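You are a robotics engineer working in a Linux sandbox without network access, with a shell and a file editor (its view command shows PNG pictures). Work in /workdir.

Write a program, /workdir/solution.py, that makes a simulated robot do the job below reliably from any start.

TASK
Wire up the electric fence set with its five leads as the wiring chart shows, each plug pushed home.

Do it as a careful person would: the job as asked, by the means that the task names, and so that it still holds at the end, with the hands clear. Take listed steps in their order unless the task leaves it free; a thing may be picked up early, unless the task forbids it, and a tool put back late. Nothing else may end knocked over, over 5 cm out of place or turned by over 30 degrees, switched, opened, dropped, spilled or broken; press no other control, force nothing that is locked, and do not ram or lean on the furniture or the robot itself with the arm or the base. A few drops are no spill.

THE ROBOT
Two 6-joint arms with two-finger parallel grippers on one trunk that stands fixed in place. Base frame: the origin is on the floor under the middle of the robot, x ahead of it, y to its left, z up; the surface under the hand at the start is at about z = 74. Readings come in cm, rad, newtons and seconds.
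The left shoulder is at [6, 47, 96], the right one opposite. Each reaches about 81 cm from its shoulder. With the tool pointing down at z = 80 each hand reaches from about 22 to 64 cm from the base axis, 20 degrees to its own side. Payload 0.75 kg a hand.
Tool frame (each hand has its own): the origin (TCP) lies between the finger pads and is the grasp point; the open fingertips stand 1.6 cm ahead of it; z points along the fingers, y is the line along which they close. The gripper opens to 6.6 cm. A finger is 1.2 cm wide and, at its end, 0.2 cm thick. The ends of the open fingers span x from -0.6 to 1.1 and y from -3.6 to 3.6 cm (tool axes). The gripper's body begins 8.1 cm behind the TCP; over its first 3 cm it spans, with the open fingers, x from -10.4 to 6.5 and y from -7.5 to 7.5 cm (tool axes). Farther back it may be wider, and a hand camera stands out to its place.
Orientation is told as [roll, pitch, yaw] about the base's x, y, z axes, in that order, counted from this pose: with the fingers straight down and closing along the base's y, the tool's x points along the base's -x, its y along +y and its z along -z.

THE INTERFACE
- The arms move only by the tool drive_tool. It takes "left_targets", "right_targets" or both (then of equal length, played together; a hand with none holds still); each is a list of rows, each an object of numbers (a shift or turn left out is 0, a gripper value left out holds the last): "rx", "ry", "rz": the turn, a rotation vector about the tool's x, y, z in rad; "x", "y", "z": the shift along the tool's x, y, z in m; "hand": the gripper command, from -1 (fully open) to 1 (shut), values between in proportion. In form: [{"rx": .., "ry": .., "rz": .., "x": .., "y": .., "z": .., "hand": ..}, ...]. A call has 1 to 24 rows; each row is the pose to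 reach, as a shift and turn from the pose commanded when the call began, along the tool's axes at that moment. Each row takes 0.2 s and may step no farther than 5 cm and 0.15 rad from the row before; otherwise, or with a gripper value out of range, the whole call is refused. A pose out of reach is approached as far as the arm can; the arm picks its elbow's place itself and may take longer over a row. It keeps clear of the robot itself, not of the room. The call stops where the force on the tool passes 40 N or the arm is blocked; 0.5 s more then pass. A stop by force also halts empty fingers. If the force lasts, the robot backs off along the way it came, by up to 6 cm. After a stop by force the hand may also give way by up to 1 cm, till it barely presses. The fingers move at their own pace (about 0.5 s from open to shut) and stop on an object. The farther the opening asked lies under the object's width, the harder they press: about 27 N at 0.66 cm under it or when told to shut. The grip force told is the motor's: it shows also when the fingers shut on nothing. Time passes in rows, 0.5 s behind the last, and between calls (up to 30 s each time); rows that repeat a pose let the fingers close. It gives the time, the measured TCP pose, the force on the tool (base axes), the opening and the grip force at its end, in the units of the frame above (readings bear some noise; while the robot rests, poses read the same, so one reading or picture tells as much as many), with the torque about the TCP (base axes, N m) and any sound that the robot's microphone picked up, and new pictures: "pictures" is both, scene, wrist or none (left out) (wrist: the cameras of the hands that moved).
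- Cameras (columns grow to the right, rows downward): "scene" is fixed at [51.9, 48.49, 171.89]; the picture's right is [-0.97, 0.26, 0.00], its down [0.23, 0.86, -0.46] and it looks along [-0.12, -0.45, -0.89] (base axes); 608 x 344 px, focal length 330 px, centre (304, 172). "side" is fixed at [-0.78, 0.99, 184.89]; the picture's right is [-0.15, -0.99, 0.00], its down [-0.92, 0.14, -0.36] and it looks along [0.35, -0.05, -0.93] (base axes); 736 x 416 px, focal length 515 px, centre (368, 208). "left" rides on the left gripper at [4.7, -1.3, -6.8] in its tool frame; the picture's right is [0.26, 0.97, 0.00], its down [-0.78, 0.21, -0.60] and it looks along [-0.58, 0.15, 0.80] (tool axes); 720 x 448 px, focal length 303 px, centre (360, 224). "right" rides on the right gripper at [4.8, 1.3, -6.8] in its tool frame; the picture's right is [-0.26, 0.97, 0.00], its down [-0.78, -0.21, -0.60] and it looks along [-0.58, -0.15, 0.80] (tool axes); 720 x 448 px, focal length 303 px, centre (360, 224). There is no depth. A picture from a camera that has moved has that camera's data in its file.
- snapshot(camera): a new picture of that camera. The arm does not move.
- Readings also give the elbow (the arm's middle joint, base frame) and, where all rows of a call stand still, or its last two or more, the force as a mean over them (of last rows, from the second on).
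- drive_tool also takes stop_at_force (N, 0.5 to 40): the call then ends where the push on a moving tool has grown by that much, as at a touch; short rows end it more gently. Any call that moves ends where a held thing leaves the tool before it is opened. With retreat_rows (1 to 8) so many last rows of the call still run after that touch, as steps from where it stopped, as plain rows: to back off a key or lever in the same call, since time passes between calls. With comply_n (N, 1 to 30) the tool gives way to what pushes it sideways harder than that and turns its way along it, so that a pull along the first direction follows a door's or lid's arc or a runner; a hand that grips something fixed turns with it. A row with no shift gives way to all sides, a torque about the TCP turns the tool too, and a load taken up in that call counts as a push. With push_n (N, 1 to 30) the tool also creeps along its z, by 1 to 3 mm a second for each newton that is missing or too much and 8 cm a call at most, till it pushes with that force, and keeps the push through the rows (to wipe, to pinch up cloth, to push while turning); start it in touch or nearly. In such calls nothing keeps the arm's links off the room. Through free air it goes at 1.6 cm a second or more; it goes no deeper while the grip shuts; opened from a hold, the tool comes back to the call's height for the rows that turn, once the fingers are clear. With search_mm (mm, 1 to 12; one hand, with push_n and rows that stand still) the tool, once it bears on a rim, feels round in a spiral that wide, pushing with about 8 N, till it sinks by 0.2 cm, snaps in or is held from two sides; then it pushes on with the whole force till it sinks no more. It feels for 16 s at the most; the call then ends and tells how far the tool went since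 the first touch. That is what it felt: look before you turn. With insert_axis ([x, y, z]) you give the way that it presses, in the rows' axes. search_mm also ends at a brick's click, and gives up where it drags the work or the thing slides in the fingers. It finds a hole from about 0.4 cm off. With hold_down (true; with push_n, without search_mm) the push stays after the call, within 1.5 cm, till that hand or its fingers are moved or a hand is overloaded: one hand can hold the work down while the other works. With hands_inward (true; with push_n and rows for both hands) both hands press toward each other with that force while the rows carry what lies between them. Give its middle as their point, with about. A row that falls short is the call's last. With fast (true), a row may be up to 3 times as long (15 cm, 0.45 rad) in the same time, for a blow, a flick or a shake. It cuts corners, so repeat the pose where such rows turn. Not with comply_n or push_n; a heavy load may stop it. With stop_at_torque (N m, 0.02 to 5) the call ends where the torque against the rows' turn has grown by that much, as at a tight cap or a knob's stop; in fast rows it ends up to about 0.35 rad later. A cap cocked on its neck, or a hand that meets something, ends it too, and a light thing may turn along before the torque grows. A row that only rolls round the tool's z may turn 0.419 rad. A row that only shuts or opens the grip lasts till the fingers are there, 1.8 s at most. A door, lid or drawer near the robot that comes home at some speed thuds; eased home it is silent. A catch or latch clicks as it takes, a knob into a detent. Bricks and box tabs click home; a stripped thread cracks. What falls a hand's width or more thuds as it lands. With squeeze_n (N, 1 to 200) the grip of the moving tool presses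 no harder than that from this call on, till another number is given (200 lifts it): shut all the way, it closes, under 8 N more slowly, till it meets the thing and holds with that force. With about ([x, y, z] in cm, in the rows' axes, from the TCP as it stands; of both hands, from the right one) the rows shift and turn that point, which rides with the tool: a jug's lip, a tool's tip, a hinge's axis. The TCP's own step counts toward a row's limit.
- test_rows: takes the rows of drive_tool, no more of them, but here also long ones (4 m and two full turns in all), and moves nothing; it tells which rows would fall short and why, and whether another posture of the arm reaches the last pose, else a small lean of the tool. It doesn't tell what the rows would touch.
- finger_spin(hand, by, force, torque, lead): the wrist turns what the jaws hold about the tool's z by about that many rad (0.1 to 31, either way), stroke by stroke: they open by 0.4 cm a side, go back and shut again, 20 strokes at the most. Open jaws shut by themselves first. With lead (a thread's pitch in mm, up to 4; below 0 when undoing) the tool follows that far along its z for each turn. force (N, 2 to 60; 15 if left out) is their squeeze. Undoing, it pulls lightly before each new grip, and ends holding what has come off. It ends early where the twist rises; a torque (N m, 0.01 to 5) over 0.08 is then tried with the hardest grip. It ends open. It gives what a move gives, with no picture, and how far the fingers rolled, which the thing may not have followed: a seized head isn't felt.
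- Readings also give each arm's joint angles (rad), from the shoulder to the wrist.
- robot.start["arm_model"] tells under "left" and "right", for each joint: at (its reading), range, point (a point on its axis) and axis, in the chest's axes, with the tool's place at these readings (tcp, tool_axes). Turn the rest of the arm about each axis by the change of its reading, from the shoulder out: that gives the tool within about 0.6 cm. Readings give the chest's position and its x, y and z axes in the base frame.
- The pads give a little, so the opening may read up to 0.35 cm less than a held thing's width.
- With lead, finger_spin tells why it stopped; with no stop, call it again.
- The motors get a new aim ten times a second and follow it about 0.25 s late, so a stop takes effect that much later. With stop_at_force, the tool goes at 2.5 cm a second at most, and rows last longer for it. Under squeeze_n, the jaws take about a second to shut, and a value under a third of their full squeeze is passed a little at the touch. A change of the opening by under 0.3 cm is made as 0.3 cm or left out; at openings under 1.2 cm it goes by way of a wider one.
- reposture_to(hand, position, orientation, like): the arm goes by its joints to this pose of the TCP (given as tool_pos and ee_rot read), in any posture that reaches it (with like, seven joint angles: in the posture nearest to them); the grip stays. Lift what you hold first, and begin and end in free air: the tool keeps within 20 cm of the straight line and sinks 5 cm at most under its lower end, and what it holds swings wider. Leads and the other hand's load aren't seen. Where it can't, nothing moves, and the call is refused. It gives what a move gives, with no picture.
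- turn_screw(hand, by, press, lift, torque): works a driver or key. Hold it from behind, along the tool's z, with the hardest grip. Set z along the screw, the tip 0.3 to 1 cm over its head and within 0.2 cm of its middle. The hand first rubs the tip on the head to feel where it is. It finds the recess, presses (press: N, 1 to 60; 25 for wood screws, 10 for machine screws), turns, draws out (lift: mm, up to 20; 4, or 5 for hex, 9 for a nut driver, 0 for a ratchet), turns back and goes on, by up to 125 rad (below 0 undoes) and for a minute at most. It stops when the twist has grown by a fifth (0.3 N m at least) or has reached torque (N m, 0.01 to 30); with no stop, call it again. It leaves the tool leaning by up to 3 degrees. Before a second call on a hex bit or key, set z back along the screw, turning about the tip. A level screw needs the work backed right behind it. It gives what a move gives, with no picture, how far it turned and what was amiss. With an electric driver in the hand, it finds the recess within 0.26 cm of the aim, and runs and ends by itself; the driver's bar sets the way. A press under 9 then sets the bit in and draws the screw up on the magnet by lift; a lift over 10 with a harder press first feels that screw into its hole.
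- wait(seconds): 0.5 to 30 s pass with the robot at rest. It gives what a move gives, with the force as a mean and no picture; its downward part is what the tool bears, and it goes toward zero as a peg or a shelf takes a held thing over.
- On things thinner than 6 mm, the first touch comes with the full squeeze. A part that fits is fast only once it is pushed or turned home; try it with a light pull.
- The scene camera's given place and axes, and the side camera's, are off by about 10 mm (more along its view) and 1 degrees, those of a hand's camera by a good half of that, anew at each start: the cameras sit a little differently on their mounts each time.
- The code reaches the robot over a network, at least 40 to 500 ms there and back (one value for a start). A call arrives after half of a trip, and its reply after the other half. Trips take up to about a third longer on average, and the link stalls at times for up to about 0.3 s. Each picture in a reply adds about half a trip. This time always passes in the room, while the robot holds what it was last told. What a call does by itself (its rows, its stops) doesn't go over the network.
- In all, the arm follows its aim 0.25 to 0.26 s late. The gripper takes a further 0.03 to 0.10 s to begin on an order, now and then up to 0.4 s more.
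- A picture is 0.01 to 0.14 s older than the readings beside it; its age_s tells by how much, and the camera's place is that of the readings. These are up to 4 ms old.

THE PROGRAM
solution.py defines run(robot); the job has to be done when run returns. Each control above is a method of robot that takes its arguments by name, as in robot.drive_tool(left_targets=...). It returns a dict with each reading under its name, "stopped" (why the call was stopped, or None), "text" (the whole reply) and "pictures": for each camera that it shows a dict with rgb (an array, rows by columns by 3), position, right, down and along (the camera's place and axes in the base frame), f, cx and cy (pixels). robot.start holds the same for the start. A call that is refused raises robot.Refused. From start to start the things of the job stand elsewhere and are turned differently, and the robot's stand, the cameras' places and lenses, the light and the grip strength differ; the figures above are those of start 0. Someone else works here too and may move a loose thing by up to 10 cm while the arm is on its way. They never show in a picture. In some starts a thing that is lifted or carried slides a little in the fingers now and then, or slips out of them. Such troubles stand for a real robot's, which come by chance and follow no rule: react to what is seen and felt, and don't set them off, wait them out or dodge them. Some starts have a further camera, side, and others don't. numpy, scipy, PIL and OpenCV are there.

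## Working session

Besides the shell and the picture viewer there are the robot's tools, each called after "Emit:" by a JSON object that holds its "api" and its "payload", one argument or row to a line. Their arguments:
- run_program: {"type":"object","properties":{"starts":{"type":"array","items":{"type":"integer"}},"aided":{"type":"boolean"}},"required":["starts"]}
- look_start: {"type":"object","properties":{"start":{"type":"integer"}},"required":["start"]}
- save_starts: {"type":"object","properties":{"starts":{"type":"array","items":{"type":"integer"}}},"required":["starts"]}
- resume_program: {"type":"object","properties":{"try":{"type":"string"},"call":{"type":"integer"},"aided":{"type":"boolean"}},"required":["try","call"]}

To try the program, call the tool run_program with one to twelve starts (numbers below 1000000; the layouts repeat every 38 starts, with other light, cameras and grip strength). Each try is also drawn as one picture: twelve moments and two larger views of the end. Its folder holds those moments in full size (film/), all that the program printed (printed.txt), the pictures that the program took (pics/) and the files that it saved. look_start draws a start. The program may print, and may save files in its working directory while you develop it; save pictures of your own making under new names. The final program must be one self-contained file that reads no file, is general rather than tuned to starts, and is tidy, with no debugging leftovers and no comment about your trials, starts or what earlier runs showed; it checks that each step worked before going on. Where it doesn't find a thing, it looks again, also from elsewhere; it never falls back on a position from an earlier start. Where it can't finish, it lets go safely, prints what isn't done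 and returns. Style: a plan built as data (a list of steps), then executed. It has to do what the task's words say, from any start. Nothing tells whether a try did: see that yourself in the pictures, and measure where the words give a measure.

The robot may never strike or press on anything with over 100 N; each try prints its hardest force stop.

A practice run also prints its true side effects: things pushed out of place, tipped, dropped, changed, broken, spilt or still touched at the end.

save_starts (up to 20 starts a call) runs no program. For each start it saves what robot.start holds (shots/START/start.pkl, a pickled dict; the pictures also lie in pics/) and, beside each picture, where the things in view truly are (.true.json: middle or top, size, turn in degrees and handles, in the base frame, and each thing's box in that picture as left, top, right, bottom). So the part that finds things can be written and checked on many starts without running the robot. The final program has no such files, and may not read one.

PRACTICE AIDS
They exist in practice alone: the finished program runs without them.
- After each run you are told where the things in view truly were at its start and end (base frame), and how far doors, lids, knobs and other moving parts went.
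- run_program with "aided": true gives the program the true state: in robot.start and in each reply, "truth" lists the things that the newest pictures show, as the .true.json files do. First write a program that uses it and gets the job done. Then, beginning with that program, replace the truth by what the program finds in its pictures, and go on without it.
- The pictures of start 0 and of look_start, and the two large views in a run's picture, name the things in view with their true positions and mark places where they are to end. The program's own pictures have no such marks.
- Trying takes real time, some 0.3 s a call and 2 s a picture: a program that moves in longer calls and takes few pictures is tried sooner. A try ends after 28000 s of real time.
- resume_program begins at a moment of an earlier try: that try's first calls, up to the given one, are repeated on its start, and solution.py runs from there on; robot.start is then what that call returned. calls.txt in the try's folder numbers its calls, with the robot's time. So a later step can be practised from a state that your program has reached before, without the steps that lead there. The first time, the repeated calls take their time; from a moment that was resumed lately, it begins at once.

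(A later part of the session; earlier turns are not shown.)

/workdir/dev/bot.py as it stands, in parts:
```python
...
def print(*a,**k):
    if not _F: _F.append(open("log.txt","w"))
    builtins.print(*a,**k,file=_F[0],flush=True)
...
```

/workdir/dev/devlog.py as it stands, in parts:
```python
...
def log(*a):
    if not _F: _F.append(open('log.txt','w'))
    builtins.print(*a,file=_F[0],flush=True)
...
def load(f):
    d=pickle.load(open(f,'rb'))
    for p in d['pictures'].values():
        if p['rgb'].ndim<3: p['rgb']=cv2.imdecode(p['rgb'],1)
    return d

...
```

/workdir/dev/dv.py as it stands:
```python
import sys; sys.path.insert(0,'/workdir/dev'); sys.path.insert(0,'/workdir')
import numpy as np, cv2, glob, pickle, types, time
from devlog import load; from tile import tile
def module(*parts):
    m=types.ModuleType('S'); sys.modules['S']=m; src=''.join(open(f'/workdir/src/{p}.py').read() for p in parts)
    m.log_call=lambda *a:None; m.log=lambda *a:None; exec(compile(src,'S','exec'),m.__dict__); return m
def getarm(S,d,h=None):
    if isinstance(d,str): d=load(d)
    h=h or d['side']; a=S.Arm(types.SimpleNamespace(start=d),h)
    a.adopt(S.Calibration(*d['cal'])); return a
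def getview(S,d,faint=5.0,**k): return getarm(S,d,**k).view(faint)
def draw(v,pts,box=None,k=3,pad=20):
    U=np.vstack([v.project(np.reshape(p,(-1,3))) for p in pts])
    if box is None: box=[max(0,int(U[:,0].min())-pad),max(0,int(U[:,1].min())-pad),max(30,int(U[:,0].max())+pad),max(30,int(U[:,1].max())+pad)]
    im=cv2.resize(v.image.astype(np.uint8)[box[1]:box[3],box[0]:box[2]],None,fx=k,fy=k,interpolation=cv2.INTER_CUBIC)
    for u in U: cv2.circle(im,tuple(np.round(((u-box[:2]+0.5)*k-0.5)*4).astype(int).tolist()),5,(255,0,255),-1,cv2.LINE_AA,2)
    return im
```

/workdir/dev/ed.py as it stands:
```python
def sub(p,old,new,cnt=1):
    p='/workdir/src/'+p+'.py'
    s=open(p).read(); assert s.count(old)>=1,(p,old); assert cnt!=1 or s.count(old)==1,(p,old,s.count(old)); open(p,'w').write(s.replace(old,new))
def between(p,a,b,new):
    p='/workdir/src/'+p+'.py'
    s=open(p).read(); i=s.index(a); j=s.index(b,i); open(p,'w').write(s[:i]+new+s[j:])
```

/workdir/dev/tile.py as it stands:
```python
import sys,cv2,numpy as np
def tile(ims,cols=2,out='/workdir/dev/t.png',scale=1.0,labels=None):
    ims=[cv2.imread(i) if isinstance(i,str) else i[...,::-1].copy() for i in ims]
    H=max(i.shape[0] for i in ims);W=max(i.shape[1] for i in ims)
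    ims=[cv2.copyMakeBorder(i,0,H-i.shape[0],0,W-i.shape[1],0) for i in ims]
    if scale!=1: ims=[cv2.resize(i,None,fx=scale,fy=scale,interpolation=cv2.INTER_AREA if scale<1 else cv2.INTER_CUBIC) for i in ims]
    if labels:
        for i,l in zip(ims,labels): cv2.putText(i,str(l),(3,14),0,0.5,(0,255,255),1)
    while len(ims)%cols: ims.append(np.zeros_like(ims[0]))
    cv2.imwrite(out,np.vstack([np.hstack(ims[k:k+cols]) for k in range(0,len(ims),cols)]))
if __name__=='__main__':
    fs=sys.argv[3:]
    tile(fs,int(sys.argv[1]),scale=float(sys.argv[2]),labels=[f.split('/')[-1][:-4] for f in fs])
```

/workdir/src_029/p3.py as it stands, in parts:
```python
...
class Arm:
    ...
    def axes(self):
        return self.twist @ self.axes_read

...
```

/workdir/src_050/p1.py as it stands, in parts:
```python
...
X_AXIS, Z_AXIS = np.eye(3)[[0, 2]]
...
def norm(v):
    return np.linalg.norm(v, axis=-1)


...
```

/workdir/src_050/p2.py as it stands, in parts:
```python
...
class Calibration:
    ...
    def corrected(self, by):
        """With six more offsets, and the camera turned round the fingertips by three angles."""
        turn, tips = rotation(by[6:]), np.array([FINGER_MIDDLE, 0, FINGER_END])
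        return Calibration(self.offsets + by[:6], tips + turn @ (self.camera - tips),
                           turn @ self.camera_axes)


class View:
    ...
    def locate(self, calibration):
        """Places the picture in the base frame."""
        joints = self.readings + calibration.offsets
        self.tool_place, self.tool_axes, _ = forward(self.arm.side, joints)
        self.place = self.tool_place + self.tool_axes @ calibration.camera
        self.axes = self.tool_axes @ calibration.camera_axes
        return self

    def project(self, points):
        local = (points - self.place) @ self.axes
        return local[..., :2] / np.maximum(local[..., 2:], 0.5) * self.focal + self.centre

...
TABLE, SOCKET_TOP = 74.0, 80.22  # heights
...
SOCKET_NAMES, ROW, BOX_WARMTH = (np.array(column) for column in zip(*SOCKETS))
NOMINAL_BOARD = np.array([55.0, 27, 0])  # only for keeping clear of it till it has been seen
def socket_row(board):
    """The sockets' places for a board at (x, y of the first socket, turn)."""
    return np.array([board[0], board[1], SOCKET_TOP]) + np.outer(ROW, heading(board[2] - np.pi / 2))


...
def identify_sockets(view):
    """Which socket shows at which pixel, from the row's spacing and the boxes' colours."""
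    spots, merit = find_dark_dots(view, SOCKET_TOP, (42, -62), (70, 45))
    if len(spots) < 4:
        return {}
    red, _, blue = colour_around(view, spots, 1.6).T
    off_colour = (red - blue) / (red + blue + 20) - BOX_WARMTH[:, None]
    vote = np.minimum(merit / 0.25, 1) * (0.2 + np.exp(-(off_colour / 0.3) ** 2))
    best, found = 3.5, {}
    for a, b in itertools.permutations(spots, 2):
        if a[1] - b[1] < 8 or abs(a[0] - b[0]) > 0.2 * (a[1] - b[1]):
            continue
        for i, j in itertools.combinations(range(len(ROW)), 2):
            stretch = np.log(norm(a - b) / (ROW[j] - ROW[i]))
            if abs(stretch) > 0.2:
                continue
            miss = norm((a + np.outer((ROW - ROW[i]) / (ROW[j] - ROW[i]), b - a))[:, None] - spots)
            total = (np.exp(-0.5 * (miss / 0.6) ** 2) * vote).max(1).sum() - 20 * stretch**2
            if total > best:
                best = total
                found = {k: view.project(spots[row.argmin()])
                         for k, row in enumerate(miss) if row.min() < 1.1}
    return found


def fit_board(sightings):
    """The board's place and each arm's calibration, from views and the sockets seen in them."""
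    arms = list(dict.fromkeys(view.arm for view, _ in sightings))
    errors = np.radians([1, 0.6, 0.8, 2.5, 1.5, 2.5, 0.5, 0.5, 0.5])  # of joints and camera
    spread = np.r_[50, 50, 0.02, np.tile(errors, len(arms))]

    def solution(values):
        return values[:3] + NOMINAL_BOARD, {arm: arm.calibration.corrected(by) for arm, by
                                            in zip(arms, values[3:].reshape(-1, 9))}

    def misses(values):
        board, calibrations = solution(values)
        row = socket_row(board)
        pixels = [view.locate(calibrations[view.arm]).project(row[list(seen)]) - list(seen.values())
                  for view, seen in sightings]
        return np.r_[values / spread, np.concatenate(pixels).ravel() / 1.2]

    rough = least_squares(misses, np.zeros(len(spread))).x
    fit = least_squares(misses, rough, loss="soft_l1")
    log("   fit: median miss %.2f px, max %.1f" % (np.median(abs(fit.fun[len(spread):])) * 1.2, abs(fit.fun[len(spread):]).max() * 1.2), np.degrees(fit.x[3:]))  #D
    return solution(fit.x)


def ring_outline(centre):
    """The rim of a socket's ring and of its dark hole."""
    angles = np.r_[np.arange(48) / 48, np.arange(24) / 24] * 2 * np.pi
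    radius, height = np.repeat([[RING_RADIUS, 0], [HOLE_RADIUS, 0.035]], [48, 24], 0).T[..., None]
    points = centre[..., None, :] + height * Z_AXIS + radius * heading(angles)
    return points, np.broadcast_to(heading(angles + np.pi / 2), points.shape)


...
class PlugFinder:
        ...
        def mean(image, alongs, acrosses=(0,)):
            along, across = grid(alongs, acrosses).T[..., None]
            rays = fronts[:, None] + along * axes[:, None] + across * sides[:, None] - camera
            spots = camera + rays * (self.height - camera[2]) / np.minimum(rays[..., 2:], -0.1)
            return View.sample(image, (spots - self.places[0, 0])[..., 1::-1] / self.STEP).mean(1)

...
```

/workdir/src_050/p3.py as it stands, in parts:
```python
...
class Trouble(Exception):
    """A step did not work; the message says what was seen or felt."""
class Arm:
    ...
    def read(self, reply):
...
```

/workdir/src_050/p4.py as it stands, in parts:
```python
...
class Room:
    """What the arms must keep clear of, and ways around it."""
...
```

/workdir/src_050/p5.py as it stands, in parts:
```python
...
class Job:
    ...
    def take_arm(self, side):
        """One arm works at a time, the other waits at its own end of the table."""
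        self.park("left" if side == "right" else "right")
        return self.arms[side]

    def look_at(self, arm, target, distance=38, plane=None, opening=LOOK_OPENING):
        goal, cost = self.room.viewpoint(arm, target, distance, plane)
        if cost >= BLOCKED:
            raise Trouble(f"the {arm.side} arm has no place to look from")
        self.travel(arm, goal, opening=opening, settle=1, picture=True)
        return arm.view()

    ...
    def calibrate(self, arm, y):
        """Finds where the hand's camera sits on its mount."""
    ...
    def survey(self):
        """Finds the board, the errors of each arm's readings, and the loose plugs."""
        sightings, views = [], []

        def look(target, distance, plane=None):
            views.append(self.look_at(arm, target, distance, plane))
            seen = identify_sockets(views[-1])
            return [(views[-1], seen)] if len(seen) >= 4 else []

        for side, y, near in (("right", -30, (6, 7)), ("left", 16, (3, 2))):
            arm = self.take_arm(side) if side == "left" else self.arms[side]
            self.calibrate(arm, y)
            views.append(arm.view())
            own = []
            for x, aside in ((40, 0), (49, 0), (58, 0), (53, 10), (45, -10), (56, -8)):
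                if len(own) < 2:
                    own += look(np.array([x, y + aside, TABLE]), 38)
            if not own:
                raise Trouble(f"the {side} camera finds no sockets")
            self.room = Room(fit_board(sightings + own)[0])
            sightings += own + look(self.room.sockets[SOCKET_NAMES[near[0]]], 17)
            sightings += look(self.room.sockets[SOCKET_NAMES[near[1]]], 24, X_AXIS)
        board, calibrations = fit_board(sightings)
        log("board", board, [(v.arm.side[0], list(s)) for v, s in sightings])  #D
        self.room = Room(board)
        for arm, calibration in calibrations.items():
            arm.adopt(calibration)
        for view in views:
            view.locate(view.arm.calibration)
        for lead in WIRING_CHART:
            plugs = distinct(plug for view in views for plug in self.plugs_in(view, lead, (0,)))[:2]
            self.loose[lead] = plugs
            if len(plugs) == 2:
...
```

```bash
cd /workdir/dev && cat > fb.py <<'EOF'
# replay of the survey's fit
from dv import *
import re,os
S=module('p1','p2','p3','p4','p5'); norm=S.norm
exec(os.environ.get('PATCH',''),S.__dict__)
out=[]; S.log=lambda *a: out.append(a)
for run in sorted(r for g in sys.argv[1].split() for r in glob.glob('../runs/'+g)):
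    L=open(run+'/log.txt').read().split('\n'); pend=[]
    for l in L:
        m=re.match(r'  \[(\d+)\].*w=([\d.]+).*PIC',l)
        if m and float(m[2])<3: pend.append(int(m[1]))
        if l.startswith('mount'): pend.pop()
        if l.startswith('board'): break
    arms={}; sight=[]; truth=None
    for n in pend:
        d=load(f'{run}/d/{n:04d}.pkl'); v=getview(S,d); v.arm=arms.setdefault(d['side'],v.arm)
        seen=S.identify_sockets(v)
        if len(seen)>=4: sight.append((v,seen))
    out.clear(); b,c=S.fit_board(sight)
    print(run[8:],np.round(b,3),len(sight),out[-1][0],*[np.round(np.degrees(k.offsets),1) for k in c.values()],flush=True)
EOF
python fb.py '037_start9 049_start33 050_start11 050_start7 050_start1'
```

```text
037_start9 [49.59 27.25  0.  ] 8    fit: median miss 0.24 px, max 63.6 [ 1.2 -0.1  0.3 -4.6  0.8 -1.9] [-0.7 -0.  -0.2  2.   1.3  0.4]
049_start33 [55.45 27.4  -0.  ] 8    fit: median miss 0.31 px, max 53.9 [ 1.1  0.   0.1 -3.7 -1.3 -3. ] [-0.4 -0.1 -0.   1.  -0.8 -2.7]
050_start1 [50.31 32.55 -0.01] 8    fit: median miss 0.30 px, max 1.6 [-0.4 -0.1  0.2  1.3 -0.   1.7] [ 0.9 -0.1  0.3 -2.8 -0.8 -0.3]
050_start11 [61.17 22.85 -0.  ] 7    fit: median miss 0.37 px, max 66.7 [-0.6  0.9 -1.7  2.9 -1.8  3.3] [ 0.1  0.1  0.  -1.4 -2.   2.7]
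050_start7 [60.2  23.02  0.01] 7    fit: median miss 0.28 px, max 3.0 [ 0.1  0.2 -0.3  0.6 -1.7 -4.6] [ 0.2  0.2  0.1 -2.8  0.3 -0.5]
```

```bash
cd /workdir/dev && python - <<'EOF'
from ed import *
sub('p2','''    rough = least_squares(misses, np.zeros(len(spread))).x
    fit = least_squares(misses, rough, loss="soft_l1")
''','''    values = np.zeros(len(spread))
    for loss, scale in (("linear", 1), ("soft_l1", 1), ("cauchy", 2)):  # a dot may be mistaken
        fit = least_squares(misses, values, loss=loss, f_scale=scale)
        values = fit.x
''')
sub('p2','    return solution(fit.x)\n','    return solution(values)\n')
EOF
python fb.py '037_start9 049_start33 050_start11 050_start7 050_start1'; python idq.py '050_start11 050_start7 049_start33 037_start9'
```

```text
037_start9 [49.51 27.13  0.  ] 8    fit: median miss 0.27 px, max 70.8 [ 1.2 -0.   0.3 -4.4  1.1 -1.8] [-0.6  0.  -0.3  2.   1.3  0.4]
049_start33 [55.41 27.3  -0.  ] 8    fit: median miss 0.30 px, max 60.7 [ 1.   0.2 -0.2 -3.5 -0.9 -2.9] [-0.3 -0.1 -0.1  1.  -0.9 -2.6]
050_start1 [50.31 32.55 -0.01] 8    fit: median miss 0.31 px, max 1.5 [-0.4 -0.1  0.2  1.3 -0.   1.7] [ 0.9 -0.1  0.3 -2.8 -0.8 -0.3]
050_start11 [61.19 22.9  -0.  ] 7    fit: median miss 0.28 px, max 73.2 [-0.5  0.3 -0.8  2.5 -2.6  3.2] [ 0.1  0.1 -0.  -1.4 -2.   2.7]
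050_start7 [60.19 23.03  0.01] 7    fit: median miss 0.28 px, max 3.1 [ 0.1  0.2 -0.3  0.6 -1.7 -4.5] [ 0.2  0.2  0.1 -2.8  0.3 -0.5]
037_start9
   7: vis [4, 5, 6, 7, 8, 9] seen [3, 6, 7, 8, 9] bad [3]
   10: vis [1, 4, 5, 6, 7] seen [] bad []
049_start33
   7: vis [3, 4, 5, 6, 7, 8, 9] seen [2, 6, 7, 8, 9] bad [2]
   10: vis [1, 6, 7, 8] seen [] bad []
   12: vis [0, 1, 4, 5, 6, 7] seen [] bad []
050_start11
   2: vis [0, 1, 2, 7] seen [] bad []
   3: vis [1, 2, 3, 7] seen [] bad []
   4: vis [1, 2, 3, 4, 7, 9] seen [] bad []
   6: vis [0, 1, 2, 3, 8, 9] seen [] bad []
   7: vis [2, 3, 4, 8] seen [] bad []
   9: vis [4, 5, 6, 7, 8] seen [] bad []
   10: vis [4, 5, 6, 7, 8, 9] seen [4, 6, 7, 8, 9] bad [4]
   13: vis [4, 5, 6, 7] seen [] bad []
   14: vis [4, 5, 6, 7] seen [5, 6, 7] bad []
050_start7
   2: vis [0, 1, 2, 7] seen [] bad []
   3: vis [0, 1, 2, 3, 7] seen [] bad []
   14: vis [1, 2, 3, 4, 5, 6, 7] seen [] bad []
views with 4 visible, identified, bad, good dots [44, 30, 3, 178]
```

```bash
cd /workdir/runs/050_start11 && ls && grep -n "truth" log.txt | tail -4 && grep -n "ring \|Could\|^board\|plug in" log.txt | grep -v candidate | cut -c1-170 | head -80
```

```text
calls.txt
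d
film
film.png
log.txt
pics
printed.txt
solution.py
tab.txt
2738:   truth [('gre', [60.0, -47.5, 80.5], -85.0, 0)]
2753:   truth [('red', [60.0, -25.0, 80.5], -91.0, 0), ('red', [49.0, -48.6, 74.7], 164.0, 90)]
2770:   truth [('red', [60.0, -25.0, 80.5], -91.0, 0), ('red', [49.0, -48.6, 74.7], 164.0, 90)]
2912:   truth [('red', [60.0, -41.5, 80.5], 22.0, 1)]
24:board [61.17 22.85 -0.  ] [('r', [2, 3, 4, 5, 6, 7, 8, 9]), ('r', [3, 4, 5, 6, 7, 8, 9]), ('r', [4, 6, 7, 8, 9]), ('l', [2, 3, 4, 5]), ('l', [0, 1, 2, 3, 4, 5]), ('l',
286:plug in green ELETRIFICADOR TERRA right [ 51.68 -22.36  74.6 ]
334:   ring [ 61.55 -30.3   80.65] moved [0.55 0.05 0.43] 0.92
341:   ring [ 61.58 -30.26  80.64] moved [ 0.02  0.03 -0.  ] 0.81
347:   ring [ 61.73 -30.33  80.64] moved [ 0.15 -0.07 -0.01] 0.95
446:The green plug in ELETRIFICADOR TERRA is home.
459:plug in green TESTE TERRA right [ 53.01 -52.7   74.61]
596:Could not plug in the green lead's second end: the green plug does not sit well in the fingers.
608:plug in green TESTE TERRA right [ 51.18 -53.88  74.66]
672:   ring [ 60.54 -47.08  80.27] moved [-0.42  0.06  0.05] 0.00
678:   ring [ 60.84 -46.95  80.16] moved [-0.11  0.19 -0.06] 0.02
684:   ring [ 60.21 -46.23  80.53] moved [-0.75  0.92  0.31] 0.06
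690:   ring [ 61.05 -46.3   80.  ] moved [ 0.09  0.85 -0.22] 0.14
696:   ring [ 61.   -47.46  80.15] moved [ 0.04 -0.31 -0.07] 0.01
702:   ring [ 60.92 -47.38  80.  ] moved [-0.03 -0.23 -0.22] 0.00
708:   ring [ 60.9  -47.11  80.17] moved [-0.05  0.04 -0.05] 0.10
725:Could not plug in the green lead's second end: the socket does not show.
739:plug in green TESTE TERRA right [ 49.21 -51.48  74.33]
852:Could not plug in the green lead's second end: the plug has shifted in the fingers.
861:plug in yellow PAINEL SOL left [50.73 27.65 74.59]
927:   ring [60.78 22.7  80.23] moved [-0.39 -0.16  0.01] 0.94
934:   ring [60.73 22.7  80.26] moved [-0.05  0.    0.03] 0.90
940:   ring [60.77 22.73 80.18] moved [ 0.04  0.03 -0.07] 0.97
1008:The yellow plug in PAINEL SOL is home.
1021:plug in yellow REGULADOR SOL left [53.14 -0.53 74.64]
1068:   ring [60.77  1.41 80.27] moved [-0.33 -0.14  0.05] 0.91
1075:   ring [60.78  1.41 80.24] moved [ 0.01  0.   -0.03] 0.71
1081:   ring [60.84  1.44 80.21] moved [ 0.06  0.03 -0.03] 0.95
1199:The yellow plug in REGULADOR SOL is home.
1208:plug in blue BATERIA 12 V left [46.53 26.05 74.45]
1257:   ring [60.66 12.15 80.34] moved [-0.48 -0.2   0.12] 0.94
1264:   ring [60.65 12.16 80.33] moved [-0.01  0.01 -0.01] 0.86
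1270:   ring [60.8  12.24 80.27] moved [ 0.14  0.09 -0.06] 0.96
1334:The blue plug in BATERIA 12 V is home.
1354:plug in blue REGULADOR BAT right [49.65 -8.05 74.55]
1459:   ring [61.29 -3.76 80.22] moved [ 0.2  -0.11 -0.  ] 0.95
1466:   ring [61.43 -3.7  80.11] moved [ 0.14  0.05 -0.11] 0.87
1472:   ring [61.45 -3.66 80.11] moved [ 0.02  0.04 -0.  ] 0.89
1538:The blue plug in REGULADOR BAT is home.
1547:plug in red ELETRIFICADOR CERCA right [ 43.13 -14.25  74.51]
1593:   ring [ 61.4  -24.66  80.51] moved [ 0.38 -0.02  0.29] 0.94
1600:   ring [ 61.46 -24.63  80.51] moved [ 0.06  0.04 -0.  ] 0.80
1606:   ring [ 61.61 -24.68  80.49] moved [ 0.14 -0.05 -0.02] 0.91
1692:The red plug in ELETRIFICADOR CERCA is home.
1705:plug in red TESTE CERCA right [ 49.83 -43.43  74.56]
1771:   ring [ 60.11 -42.45  80.18] moved [-0.86 -1.3  -0.04] 0.03
1777:   ring [ 60.1  -42.52  80.1 ] moved [-0.88 -1.37 -0.12] 0.00
1783:   ring [ 60.34 -41.8   80.26] moved [-0.63 -0.66  0.04] 0.01
1789:   ring [ 59.63 -42.16  80.56] moved [-1.34 -1.01  0.34] 0.04
1795:   ring [ 60.8  -41.6   80.24] moved [-0.17 -0.46  0.02] 0.13
1801:   ring [ 60.87 -41.43  80.35] moved [-0.1  -0.29  0.13] 0.12
1807:   ring [ 60.8  -41.7   80.04] moved [-0.17 -0.55 -0.18] 0.00
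1823:Could not plug in the red lead's second end: the socket does not show.
1835:plug in red TESTE CERCA right [ 49.38 -45.07  74.42]
1968:Could not plug in the red lead's second end: the red plug does not sit well in the fingers.
1982:plug in red TESTE CERCA right [ 51.57 -46.75  73.59]
2135:Could not plug in the red lead's second end: the plug has shifted in the fingers.
2165:plug in black REGULADOR CARGA right [34.18  6.16 74.33]
2267:   ring [61.28 -8.88 80.23] moved [ 0.2  -0.03  0.01] 0.94
2274:   ring [61.34 -8.86 80.21] moved [ 0.07  0.01 -0.02] 0.87
2280:   ring [61.4  -8.84 80.24] moved [0.06 0.02 0.03] 0.97
2358:The black plug in REGULADOR CARGA is home.
2373:plug in black ELETRIFICADOR 12 V right [ 50.51 -19.24  74.95]
2424:   ring [ 61.41 -17.99  80.37] moved [ 0.37 -0.04  0.15] 0.94
2431:   ring [ 61.41 -17.94  80.39] moved [-0.    0.05  0.02] 0.84
2437:   ring [ 61.53 -17.95  80.37] moved [ 0.13 -0.01 -0.02] 0.91
2517:The black plug in ELETRIFICADOR 12 V is home.
2532:plug in green TESTE TERRA right [ 45.07 -29.11  74.5 ]
2578:Could not plug in the green lead's second end: the green plug is no longer where it lay.
2595:plug in green TESTE TERRA right [ 44.9 -32.4  74.5]
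2652:   ring [ 61.75 -47.23  80.78] moved [ 0.8  -0.08  0.56] 0.54
2659:   ring [ 61.82 -47.25  80.74] moved [ 0.08 -0.03 -0.04] 0.60
2665:   ring [ 61.91 -47.32  80.72] moved [ 0.08 -0.07 -0.02] 0.75
2739:The green plug in TESTE TERRA is home.
2754:plug in red TESTE CERCA right [ 50.18 -47.32  74.52]
2824:   ring [ 62.11 -41.28  80.74] moved [ 1.13 -0.13  0.52] 0.74
2831:   ring [ 62.06 -41.23  80.71] moved [-0.05  0.05 -0.03] 0.55
2837:   ring [ 62.11 -41.26  80.68] moved [ 0.05 -0.03 -0.03] 0.63
2913:The red plug in TESTE CERCA is home.
```

```bash
cd /workdir/dev && python - <<'EOF'
import pickle
from tile import tile
ims,lab=pickle.load(open('idq.pkl','rb'))
print(lab)
pick=[i for i,l in enumerate(lab) if l in ('050_start11:9','050_start11:10','050_start11:13','050_start11:14','050_start7:14','037_start9:7')]
tile([ims[i] for i in pick],2,labels=[lab[i] for i in pick],scale=1)
EOF
```

```text
['037_start9:7', '037_start9:10', '049_start33:7', '049_start33:10', '049_start33:12', '050_start11:2', '050_start11:3', '050_start11:4', '050_start11:6', '050_start11:7', '050_start11:9', '050_start11:10', '050_start11:13', '050_start11:14', '050_start7:2', '050_start7:3', '050_start7:14']
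```

View /workdir/dev/t.png

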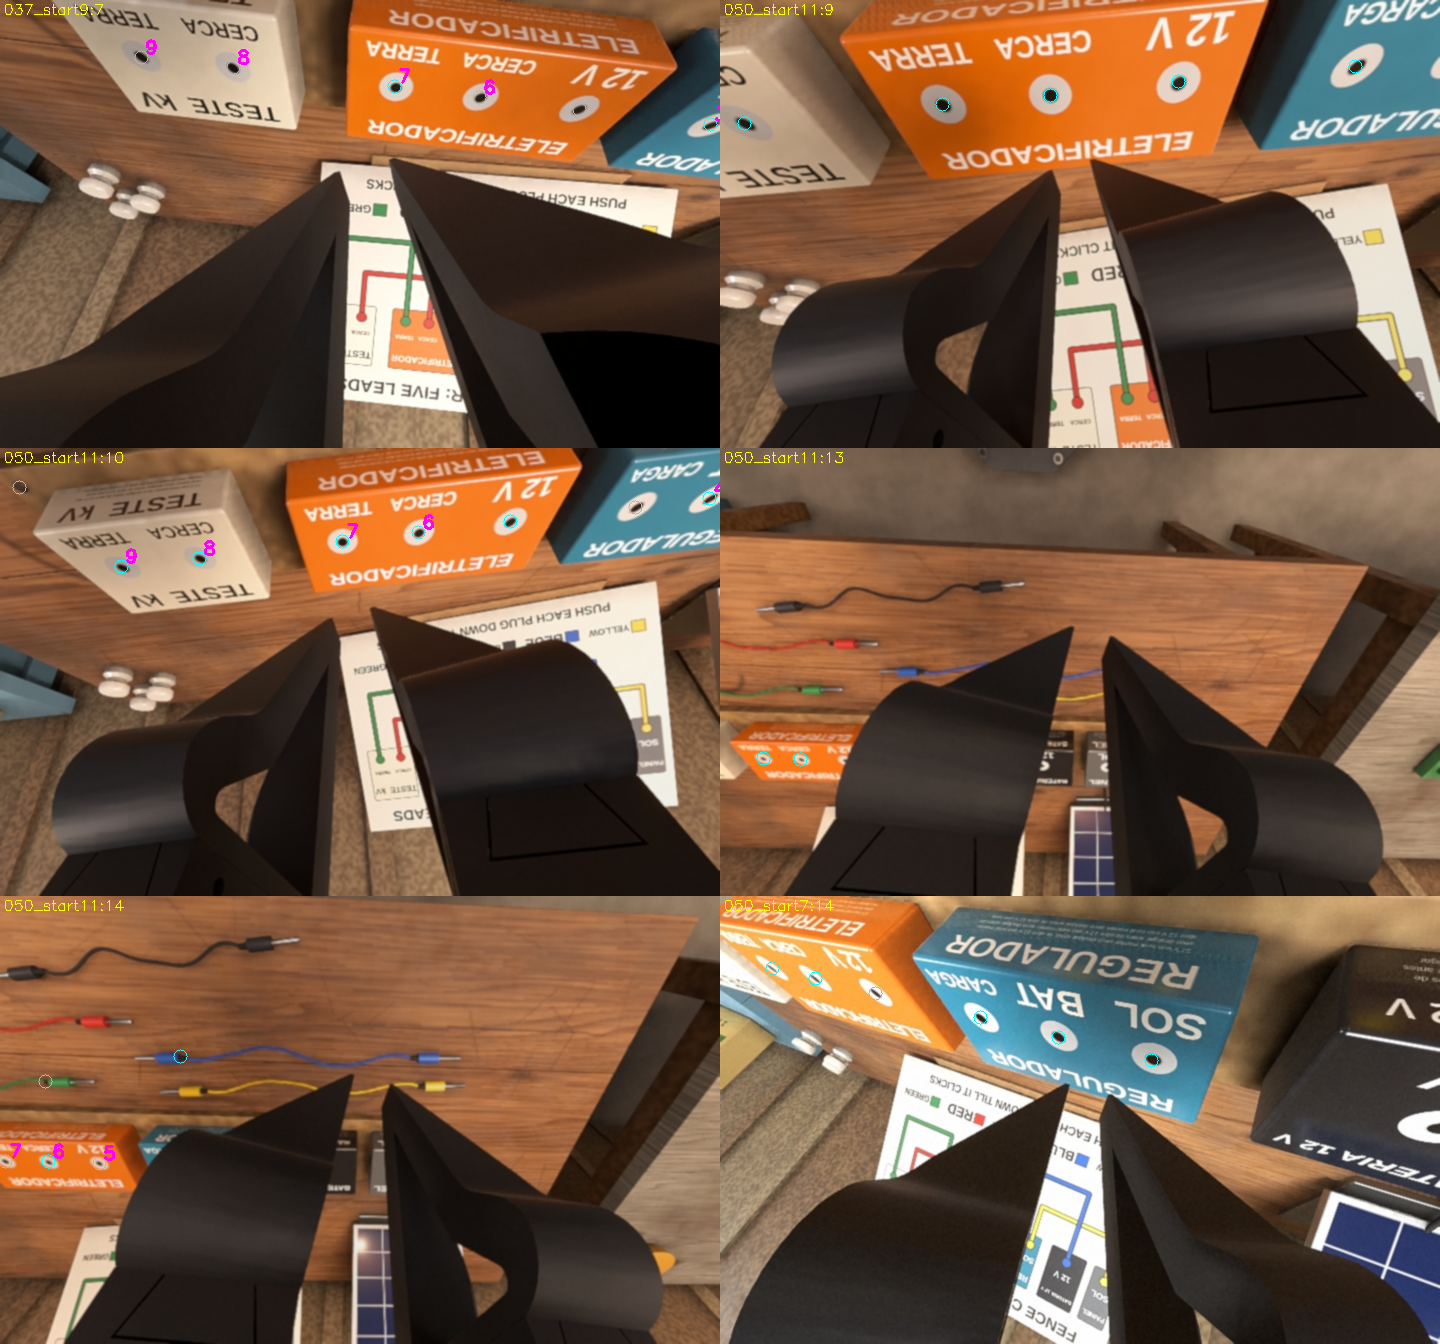

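```bash
cd /workdir/dev && python - <<'EOF'
from ed import *
between('p2','def fit_board(sightings):','def ring_outline(centre):','''def fit_board(views):
    """The board's place and each arm's calibration, from the sockets that the views show.

    Each round places the views better, so that more sockets are told apart in the next.
    """
    arms = list(dict.fromkeys(view.arm for view in views))
    errors = np.radians([1, 0.6, 0.8, 2.5, 1.5, 2.5, 0.5, 0.5, 0.5])  # of joints and camera
    spread = np.r_[50, 50, 0.02, np.tile(errors, len(arms))]

    def solution(values):
        calibrations = {arm: arm.calibration.corrected(by)
                        for arm, by in zip(arms, values[3:].reshape(-1, 9))}
        for view in views:
            view.locate(calibrations[view.arm])
        return values[:3] + NOMINAL_BOARD, calibrations

    def misses(values, sightings):
        row = socket_row(solution(values)[0])
        pixels = [view.project(row[k]) - pixel for view, k, pixel in sightings]
        return np.r_[values / spread, np.ravel(pixels) / 1.2]

    values = np.zeros(len(spread))
    for _ in range(3):
        sightings = [(view, *dot) for view in views for dot in identify_sockets(view).items()]
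        for loss in ("soft_l1", "cauchy"):
            values = least_squares(misses, values, loss=loss, f_scale=2, args=(sightings,)).x
        solution(values)
        log("   fit: %d dots, median miss %.2f px, max %.1f" % (len(sightings), np.median(m := abs(misses(values, sightings)[len(spread):])) * 1.2, m.max() * 1.2), np.degrees(values[3:]))  #D
    return solution(values)


''')
sub('p2','''                         for k, row in enumerate(miss) if row.min() < 1.1}
    return found
''','''                         for k, row in enumerate(miss) if row.min() < 1.1}
    return found if len(found) >= 4 else {}
''')
EOF
cat ed.py; grep -n "def fit_board" -A3 ../src/p2.py; grep -n "def ring_outline" ../src/p2.py
cat > fb.py <<'EOF'
# replay of the survey's fit; error of the predicted sockets against the rings seen later
from dv import *
import re,os
S=module('p1','p2','p3','p4','p5'); norm=S.norm
exec(os.environ.get('PATCH',''),S.__dict__)
out=[]; S.log=lambda *a: out.append(a); E=[]
for run in sorted(r for g in sys.argv[1].split() for r in glob.glob('../runs/'+g)):
    L=open(run+'/log.txt').read().split('\n'); pend=[]
    for l in L:
        m=re.match(r'  \[(\d+)\].*w=([\d.]+).*PIC',l)
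        if m and float(m[2])<3: pend.append(int(m[1]))
        if l.startswith('mount'): pend.pop()
        if l.startswith('board'): oldb=np.array(re.findall(r'-?[\d.]+',l.split(']')[0]),float); break
    arms={}; V=[]
    for n in pend:
        d=load(f'{run}/d/{n:04d}.pkl'); v=getview(S,d); v.arm=arms.setdefault(d['side'],v.arm); V.append(v)
    out.clear(); t=time.time(); b,c=S.fit_board(V); t=time.time()-t
    row=S.socket_row(b); e=[]; first=False
    for l in L:
        m=re.match(r'  \[(\d+)\].*PIC',l)
        if m: n=int(m[1])
        if l.startswith('plug in'): first=True
        m=re.match(r'   ring \[(.*)\] moved \[(.*)\] ([\d.]+)',l)
        if m and first and float(m[3])>0.42:
            first=False; p=np.array(m[1].split(),float); mv=np.array(m[2].split(),float)
            d=load(f'{run}/d/{n:04d}.pkl'); v=getview(S,d); loc=(p-v.place)@v.axes
            v.locate(c[arms[d['side']]]); q=v.place+v.axes@loc; k=norm(row-q).argmin(); e.append(np.r_[mv,q-row[k]])
    e=np.array(e); E.append(e)
    print(run[8:],np.round(b,2),'%.0fs'%t,[re.findall(r'(\d+) dots.*max (\S+)',o[0])[0] for o in out],'old max',abs(e[:,:3]).max(0),'new',abs(e[:,3:]).max(0),flush=True)
E=np.vstack(E); print('rms',np.sqrt((E**2).mean(0)),'max',abs(E).max(0))
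EOF
python fb.py '037_start9 049_start33 050_start11 050_start7 050_start1'
```

```text
def sub(p,old,new,cnt=1):
    p='/workdir/src/'+p+'.py'
    s=open(p).read(); assert s.count(old)>=1,(p,old); assert cnt!=1 or s.count(old)==1,(p,old,s.count(old)); open(p,'w').write(s.replace(old,new))
def between(p,a,b,new):
    p='/workdir/src/'+p+'.py'
    s=open(p).read(); i=s.index(a); j=s.index(b,i); open(p,'w').write(s[:i]+new+s[j:])
257:def fit_board(views):
258-    """The board's place and each arm's calibration, from the sockets that the views show.
259-
260-    Each round places the views better, so that more sockets are told apart in the next.
288:def ring_outline(centre):
037_start9 [49.54 27.13  0.  ] 2s [('45', '70.8'), ('46', '1.4'), ('46', '1.8')] old max [0.34 0.15 0.26] new [0.22 0.18 0.2 ]
049_start33 [55.28 27.34  0.  ] 2s [('48', '60.7'), ('55', '1.6'), ('55', '2.0')] old max [0.18 0.09 0.26] new [0.26 0.19 0.25]
050_start1 [50.29 32.48 -0.01] 2s [('46', '1.5'), ('46', '2.2'), ('46', '2.1')] old max [0.29 0.09 0.12] new [0.24 0.14 0.08]
050_start11 [61.22 22.91 -0.  ] 3s [('43', '73.2'), ('60', '1.6'), ('60', '1.3')] old max [1.13 0.2  0.56] new [0.4  0.19 0.31]
050_start7 [60.06 23.16  0.01] 2s [('42', '3.1'), ('51', '2.5'), ('51', '2.4')] old max [0.46 0.29 0.3 ] new [0.28 0.32 0.22]
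rms [0.3  0.09 0.18 0.16 0.1  0.13] max [1.13 0.29 0.56 0.4  0.32 0.31]
```

```bash
cd /workdir/dev && python - <<'EOF'
from ed import *
sub('p2','''        sightings = [(view, *dot) for view in views for dot in identify_sockets(view).items()]''','''        sightings = [(view, *seen) for view in views for seen in identify_sockets(view).items()]''')
between('p5','        sightings, views = [], []','        self.room = Room(board)','''        views = []
        for side, y, near in (("right", -30, (6, 7)), ("left", 16, (3, 2))):
            arm = self.take_arm(side) if side == "left" else self.arms[side]
            self.calibrate(arm, y)
            views.append(arm.view())
            showing = 0
            for x, aside in ((40, 0), (49, 0), (58, 0), (53, 10), (45, -10), (56, -8)):
                if showing < 2:
                    views.append(self.look_at(arm, np.array([x, y + aside, TABLE])))
                    showing += bool(identify_sockets(views[-1]))
            if not showing:
                raise Trouble(f"the {side} camera finds no sockets")
            self.room = Room(fit_board(views)[0])
            for k, distance, plane in zip(near, (17, 24), (None, X_AXIS)):
                views.append(self.look_at(arm, self.room.sockets[SOCKET_NAMES[k]], distance, plane))
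        board, calibrations = fit_board(views)
        log("board", board, [(v.arm.side[0], list(identify_sockets(v))) for v in views])  #D
''')
sub('p5','''        for view in views:
            view.locate(view.arm.calibration)
''','')
sub('p2','''    Each round places the views better, so that more sockets are told apart in the next.
''','''    Each round places the views better, so that more sockets are told apart in the next. They
    stay placed as the last round has it.
''')
EOF
sed -i "s/        if l.startswith('mount'): pend.pop()//" fb.py; python fb.py '049_* 050_* 048_*'
```

```text
048_start42 [49.41 27.66  0.01] 2s [('45', '3.2'), ('41', '3.2'), ('41', '3.5')] old max [0.16 0.02 0.1 ] new [0.36 0.34 0.4 ]
048_start44 [50.37 18.31 -0.  ] 3s [('50', '6.1'), ('50', '4.8'), ('50', '4.6')] old max [0.25 0.2  0.27] new [0.41 1.23 0.14]
049_start14 [49.19 27.16 -0.01] 2s [('49', '2.9'), ('49', '3.5'), ('49', '4.3')] old max [0.4  0.15 0.1 ] new [0.43 0.74 0.98]
049_start22 [49.69 28.61  0.02] 2s [('43', '2.7'), ('40', '1.9'), ('40', '2.1')] old max [0.33 0.09 0.25] new [0.23 0.52 0.32]
049_start25 [49.82 27.48  0.  ] 2s [('44', '2.0'), ('44', '1.4'), ('44', '1.2')] old max [0.16 0.16 0.1 ] new [0.25 0.06 0.16]
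049_start28 [50.3  32.53 -0.01] 2s [('49', '1.8'), ('50', '2.9'), ('50', '2.7')] old max [0.22 0.15 0.11] new [0.32 0.1  0.29]
049_start31 [54.38 31.72 -0.01] 2s [('46', '1.5'), ('53', '3.0'), ('53', '3.1')] old max [0.23 0.15 0.12] new [0.47 0.42 0.54]
049_start33 [55.33 27.2   0.  ] 3s [('48', '60.6'), ('55', '2.5'), ('55', '1.8')] old max [0.18 0.09 0.26] new [0.19 0.31 0.24]
049_start37 [49.96 27.71  0.  ] 2s [('46', '2.3'), ('42', '1.5'), ('42', '3.2')] old max [0.23 0.13 0.13] new [0.32 0.4  0.3 ]
049_start42 [49.55 27.59  0.01] 2s [('45', '3.1'), ('41', '2.5'), ('41', '2.7')] old max [0.18 0.14 0.08] new [0.8  0.44 0.42]
049_start44 [50.42 18.2  -0.  ] 3s [('50', '6.6'), ('50', '5.0'), ('50', '7.4')] old max [0.21 0.21 0.15] new [0.56 0.88 0.33]
049_start50 [50.35 27.53 -0.  ] 2s [('47', '2.5'), ('49', '3.3'), ('49', '3.3')] old max [0.19 0.09 0.32] new [0.44 0.27 0.69]
050_start1 [50.81 33.04 -0.  ] 2s [('46', '2.7'), ('45', '2.5'), ('45', '4.1')] old max [0.29 0.09 0.12] new [0.66 0.9  0.54]
050_start10 [49.88 27.52  0.  ] 2s [('49', '2.7'), ('49', '2.8'), ('49', '3.0')] old max [0.15 0.08 0.2 ] new [0.23 0.39 0.33]
050_start11 [62.24 22.1  -0.01] 3s [('43', '73.3'), ('56', '2.4'), ('56', '1.9')] old max [1.13 0.2  0.56] new [0.64 0.43 0.45]
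050_start13 [55.85 21.96 -0.01] 2s [('49', '2.5'), ('48', '2.2'), ('48', '1.5')] old max [0.24 0.11 0.14] new [0.58 0.42 0.69]
050_start16 [49.4  18.25  0.  ] 3s [('48', '4.0'), ('48', '4.6'), ('48', '5.3')] old max [0.18 0.14 0.23] new [0.54 0.51 0.59]
050_start2 [49.69 26.93 -0.  ] 2s [('46', '1.5'), ('46', '1.6'), ('46', '1.5')] old max [0.19 0.11 0.2 ] new [0.34 0.09 0.29]
050_start25 [50.01 27.39 -0.  ] 2s [('45', '1.2'), ('45', '1.9'), ('45', '1.6')] old max [0.13 0.09 0.28] new [0.27 0.15 0.21]
050_start31 [54.35 31.71 -0.01] 2s [('46', '1.8'), ('50', '2.6'), ('50', '2.7')] old max [0.24 0.17 0.12] new [0.38 0.49 0.54]
050_start33 [55.46 27.04 -0.  ] 2s [('48', '1.5'), ('53', '1.5'), ('53', '2.2')] old max [0.39 0.08 0.12] new [0.24 0.17 0.19]
050_start5 [49.56 22.12 -0.01] 2s [('48', '2.9'), ('48', '2.6'), ('48', '2.2')] old max [0.11 0.13 0.11] new [0.23 0.5  0.65]
050_start7 [59.77 23.24  0.02] 3s [('42', '3.4'), ('46', '2.5'), ('46', '3.3')] old max [0.46 0.29 0.3 ] new [0.48 0.75 0.52]
050_start8 [54.01 33.5   0.02] 2s [('45', '2.4'), ('45', '2.8'), ('45', '3.5')] old max [0.33 0.23 0.23] new [0.49 0.73 0.35]
rms [0.19 0.08 0.13 0.24 0.3  0.29] max [1.13 0.29 0.56 0.8  1.23 0.98]
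```

```bash
cd /workdir/dev && python - <<'EOF'
s=open('fb.py').read()
s=s.replace("""    for n in pend:
        d=load(f'{run}/d/{n:04d}.pkl'); v=getview(S,d); v.arm=arms.setdefault(d['side'],v.arm); V.append(v)
""","""    for n in pend[::-1]:
        d=load(f'{run}/d/{n:04d}.pkl'); v=getview(S,d); v.arm=arms.setdefault(d['side'],v.arm); V.insert(0,v.locate(v.arm.calibration))
""")
open('fb.py','w').write(s)
EOF
python fb.py '049_* 050_* 048_*'
```

```text
048_start42 [49.83 27.76  0.  ] 2s [('45', '1.8'), ('45', '1.4'), ('45', '1.7')] old max [0.16 0.02 0.1 ] new [0.21 0.09 0.08]
048_start44 [50.95 17.39 -0.01] 2s [('50', '2.2'), ('50', '2.1'), ('50', '2.2')] old max [0.25 0.2  0.27] new [0.28 0.19 0.2 ]
049_start14 [49.94 27.57  0.  ] 2s [('49', '1.3'), ('49', '2.0'), ('49', '2.4')] old max [0.4  0.15 0.1 ] new [0.39 0.14 0.14]
049_start22 [50.66 28.06  0.01] 2s [('43', '1.7'), ('44', '2.0'), ('44', '2.1')] old max [0.33 0.09 0.25] new [0.41 0.13 0.27]
049_start25 [49.97 27.42  0.  ] 2s [('44', '2.2'), ('44', '1.2'), ('44', '1.5')] old max [0.16 0.16 0.1 ] new [0.28 0.12 0.14]
049_start28 [50.64 32.51 -0.  ] 2s [('49', '1.9'), ('50', '1.4'), ('50', '1.5')] old max [0.22 0.15 0.11] new [0.25 0.11 0.13]
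049_start31 [55.19 31.92 -0.01] 2s [('46', '1.4'), ('49', '1.4'), ('49', '1.7')] old max [0.23 0.15 0.12] new [0.15 0.15 0.15]
049_start33 [55.28 27.34  0.  ] 2s [('48', '60.7'), ('55', '1.6'), ('55', '2.0')] old max [0.18 0.09 0.26] new [0.26 0.19 0.25]
049_start37 [50.61 27.54 -0.  ] 2s [('46', '1.4'), ('46', '1.7'), ('46', '1.5')] old max [0.23 0.13 0.13] new [0.28 0.15 0.1 ]
049_start42 [49.62 27.71  0.  ] 2s [('45', '1.7'), ('45', '1.5'), ('45', '1.7')] old max [0.18 0.14 0.08] new [0.17 0.14 0.13]
049_start44 [50.8  17.41 -0.01] 3s [('50', '2.4'), ('50', '3.2'), ('50', '2.4')] old max [0.21 0.21 0.15] new [0.21 0.2  0.19]
049_start50 [50.08 27.08 -0.01] 2s [('47', '1.6'), ('49', '1.6'), ('49', '1.6')] old max [0.19 0.09 0.32] new [0.17 0.13 0.33]
050_start1 [50.29 32.48 -0.01] 2s [('46', '1.5'), ('46', '2.2'), ('46', '2.1')] old max [0.29 0.09 0.12] new [0.24 0.14 0.08]
050_start10 [50.18 27.18 -0.  ] 2s [('49', '2.2'), ('49', '1.9'), ('49', '2.2')] old max [0.15 0.08 0.2 ] new [0.17 0.08 0.19]
050_start11 [61.22 22.91 -0.  ] 3s [('43', '73.2'), ('60', '1.6'), ('60', '1.3')] old max [1.13 0.2  0.56] new [0.4  0.19 0.31]
050_start13 [55.56 22.48 -0.  ] 2s [('49', '1.7'), ('50', '1.6'), ('50', '1.6')] old max [0.24 0.11 0.14] new [0.37 0.25 0.2 ]
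050_start16 [50.   17.74  0.  ] 2s [('48', '1.8'), ('48', '1.1'), ('48', '1.4')] old max [0.18 0.14 0.23] new [0.18 0.23 0.25]
050_start2 [49.93 27.27 -0.01] 2s [('46', '1.5'), ('46', '1.6'), ('46', '1.5')] old max [0.19 0.11 0.2 ] new [0.15 0.13 0.18]
050_start25 [50.06 27.39  0.  ] 2s [('45', '1.6'), ('45', '1.9'), ('45', '2.2')] old max [0.13 0.09 0.28] new [0.09 0.1  0.23]
050_start31 [55.22 31.84 -0.02] 2s [('46', '1.7'), ('50', '2.4'), ('50', '2.1')] old max [0.24 0.17 0.12] new [0.22 0.13 0.14]
050_start33 [55.4  27.03 -0.01] 2s [('48', '1.2'), ('53', '1.4'), ('53', '1.5')] old max [0.39 0.08 0.12] new [0.47 0.11 0.18]
050_start5 [50.14 22.04 -0.01] 2s [('48', '2.1'), ('48', '2.2'), ('48', '2.2')] old max [0.11 0.13 0.11] new [0.18 0.07 0.06]
050_start7 [60.06 23.16  0.01] 2s [('42', '3.1'), ('51', '2.5'), ('51', '2.4')] old max [0.46 0.29 0.3 ] new [0.28 0.32 0.22]
050_start8 [55.13 32.79  0.01] 2s [('45', '2.0'), ('45', '1.9'), ('45', '1.9')] old max [0.33 0.23 0.23] new [0.34 0.21 0.18]
rms [0.19 0.08 0.13 0.15 0.08 0.12] max [1.13 0.29 0.56 0.47 0.32 0.33]
```

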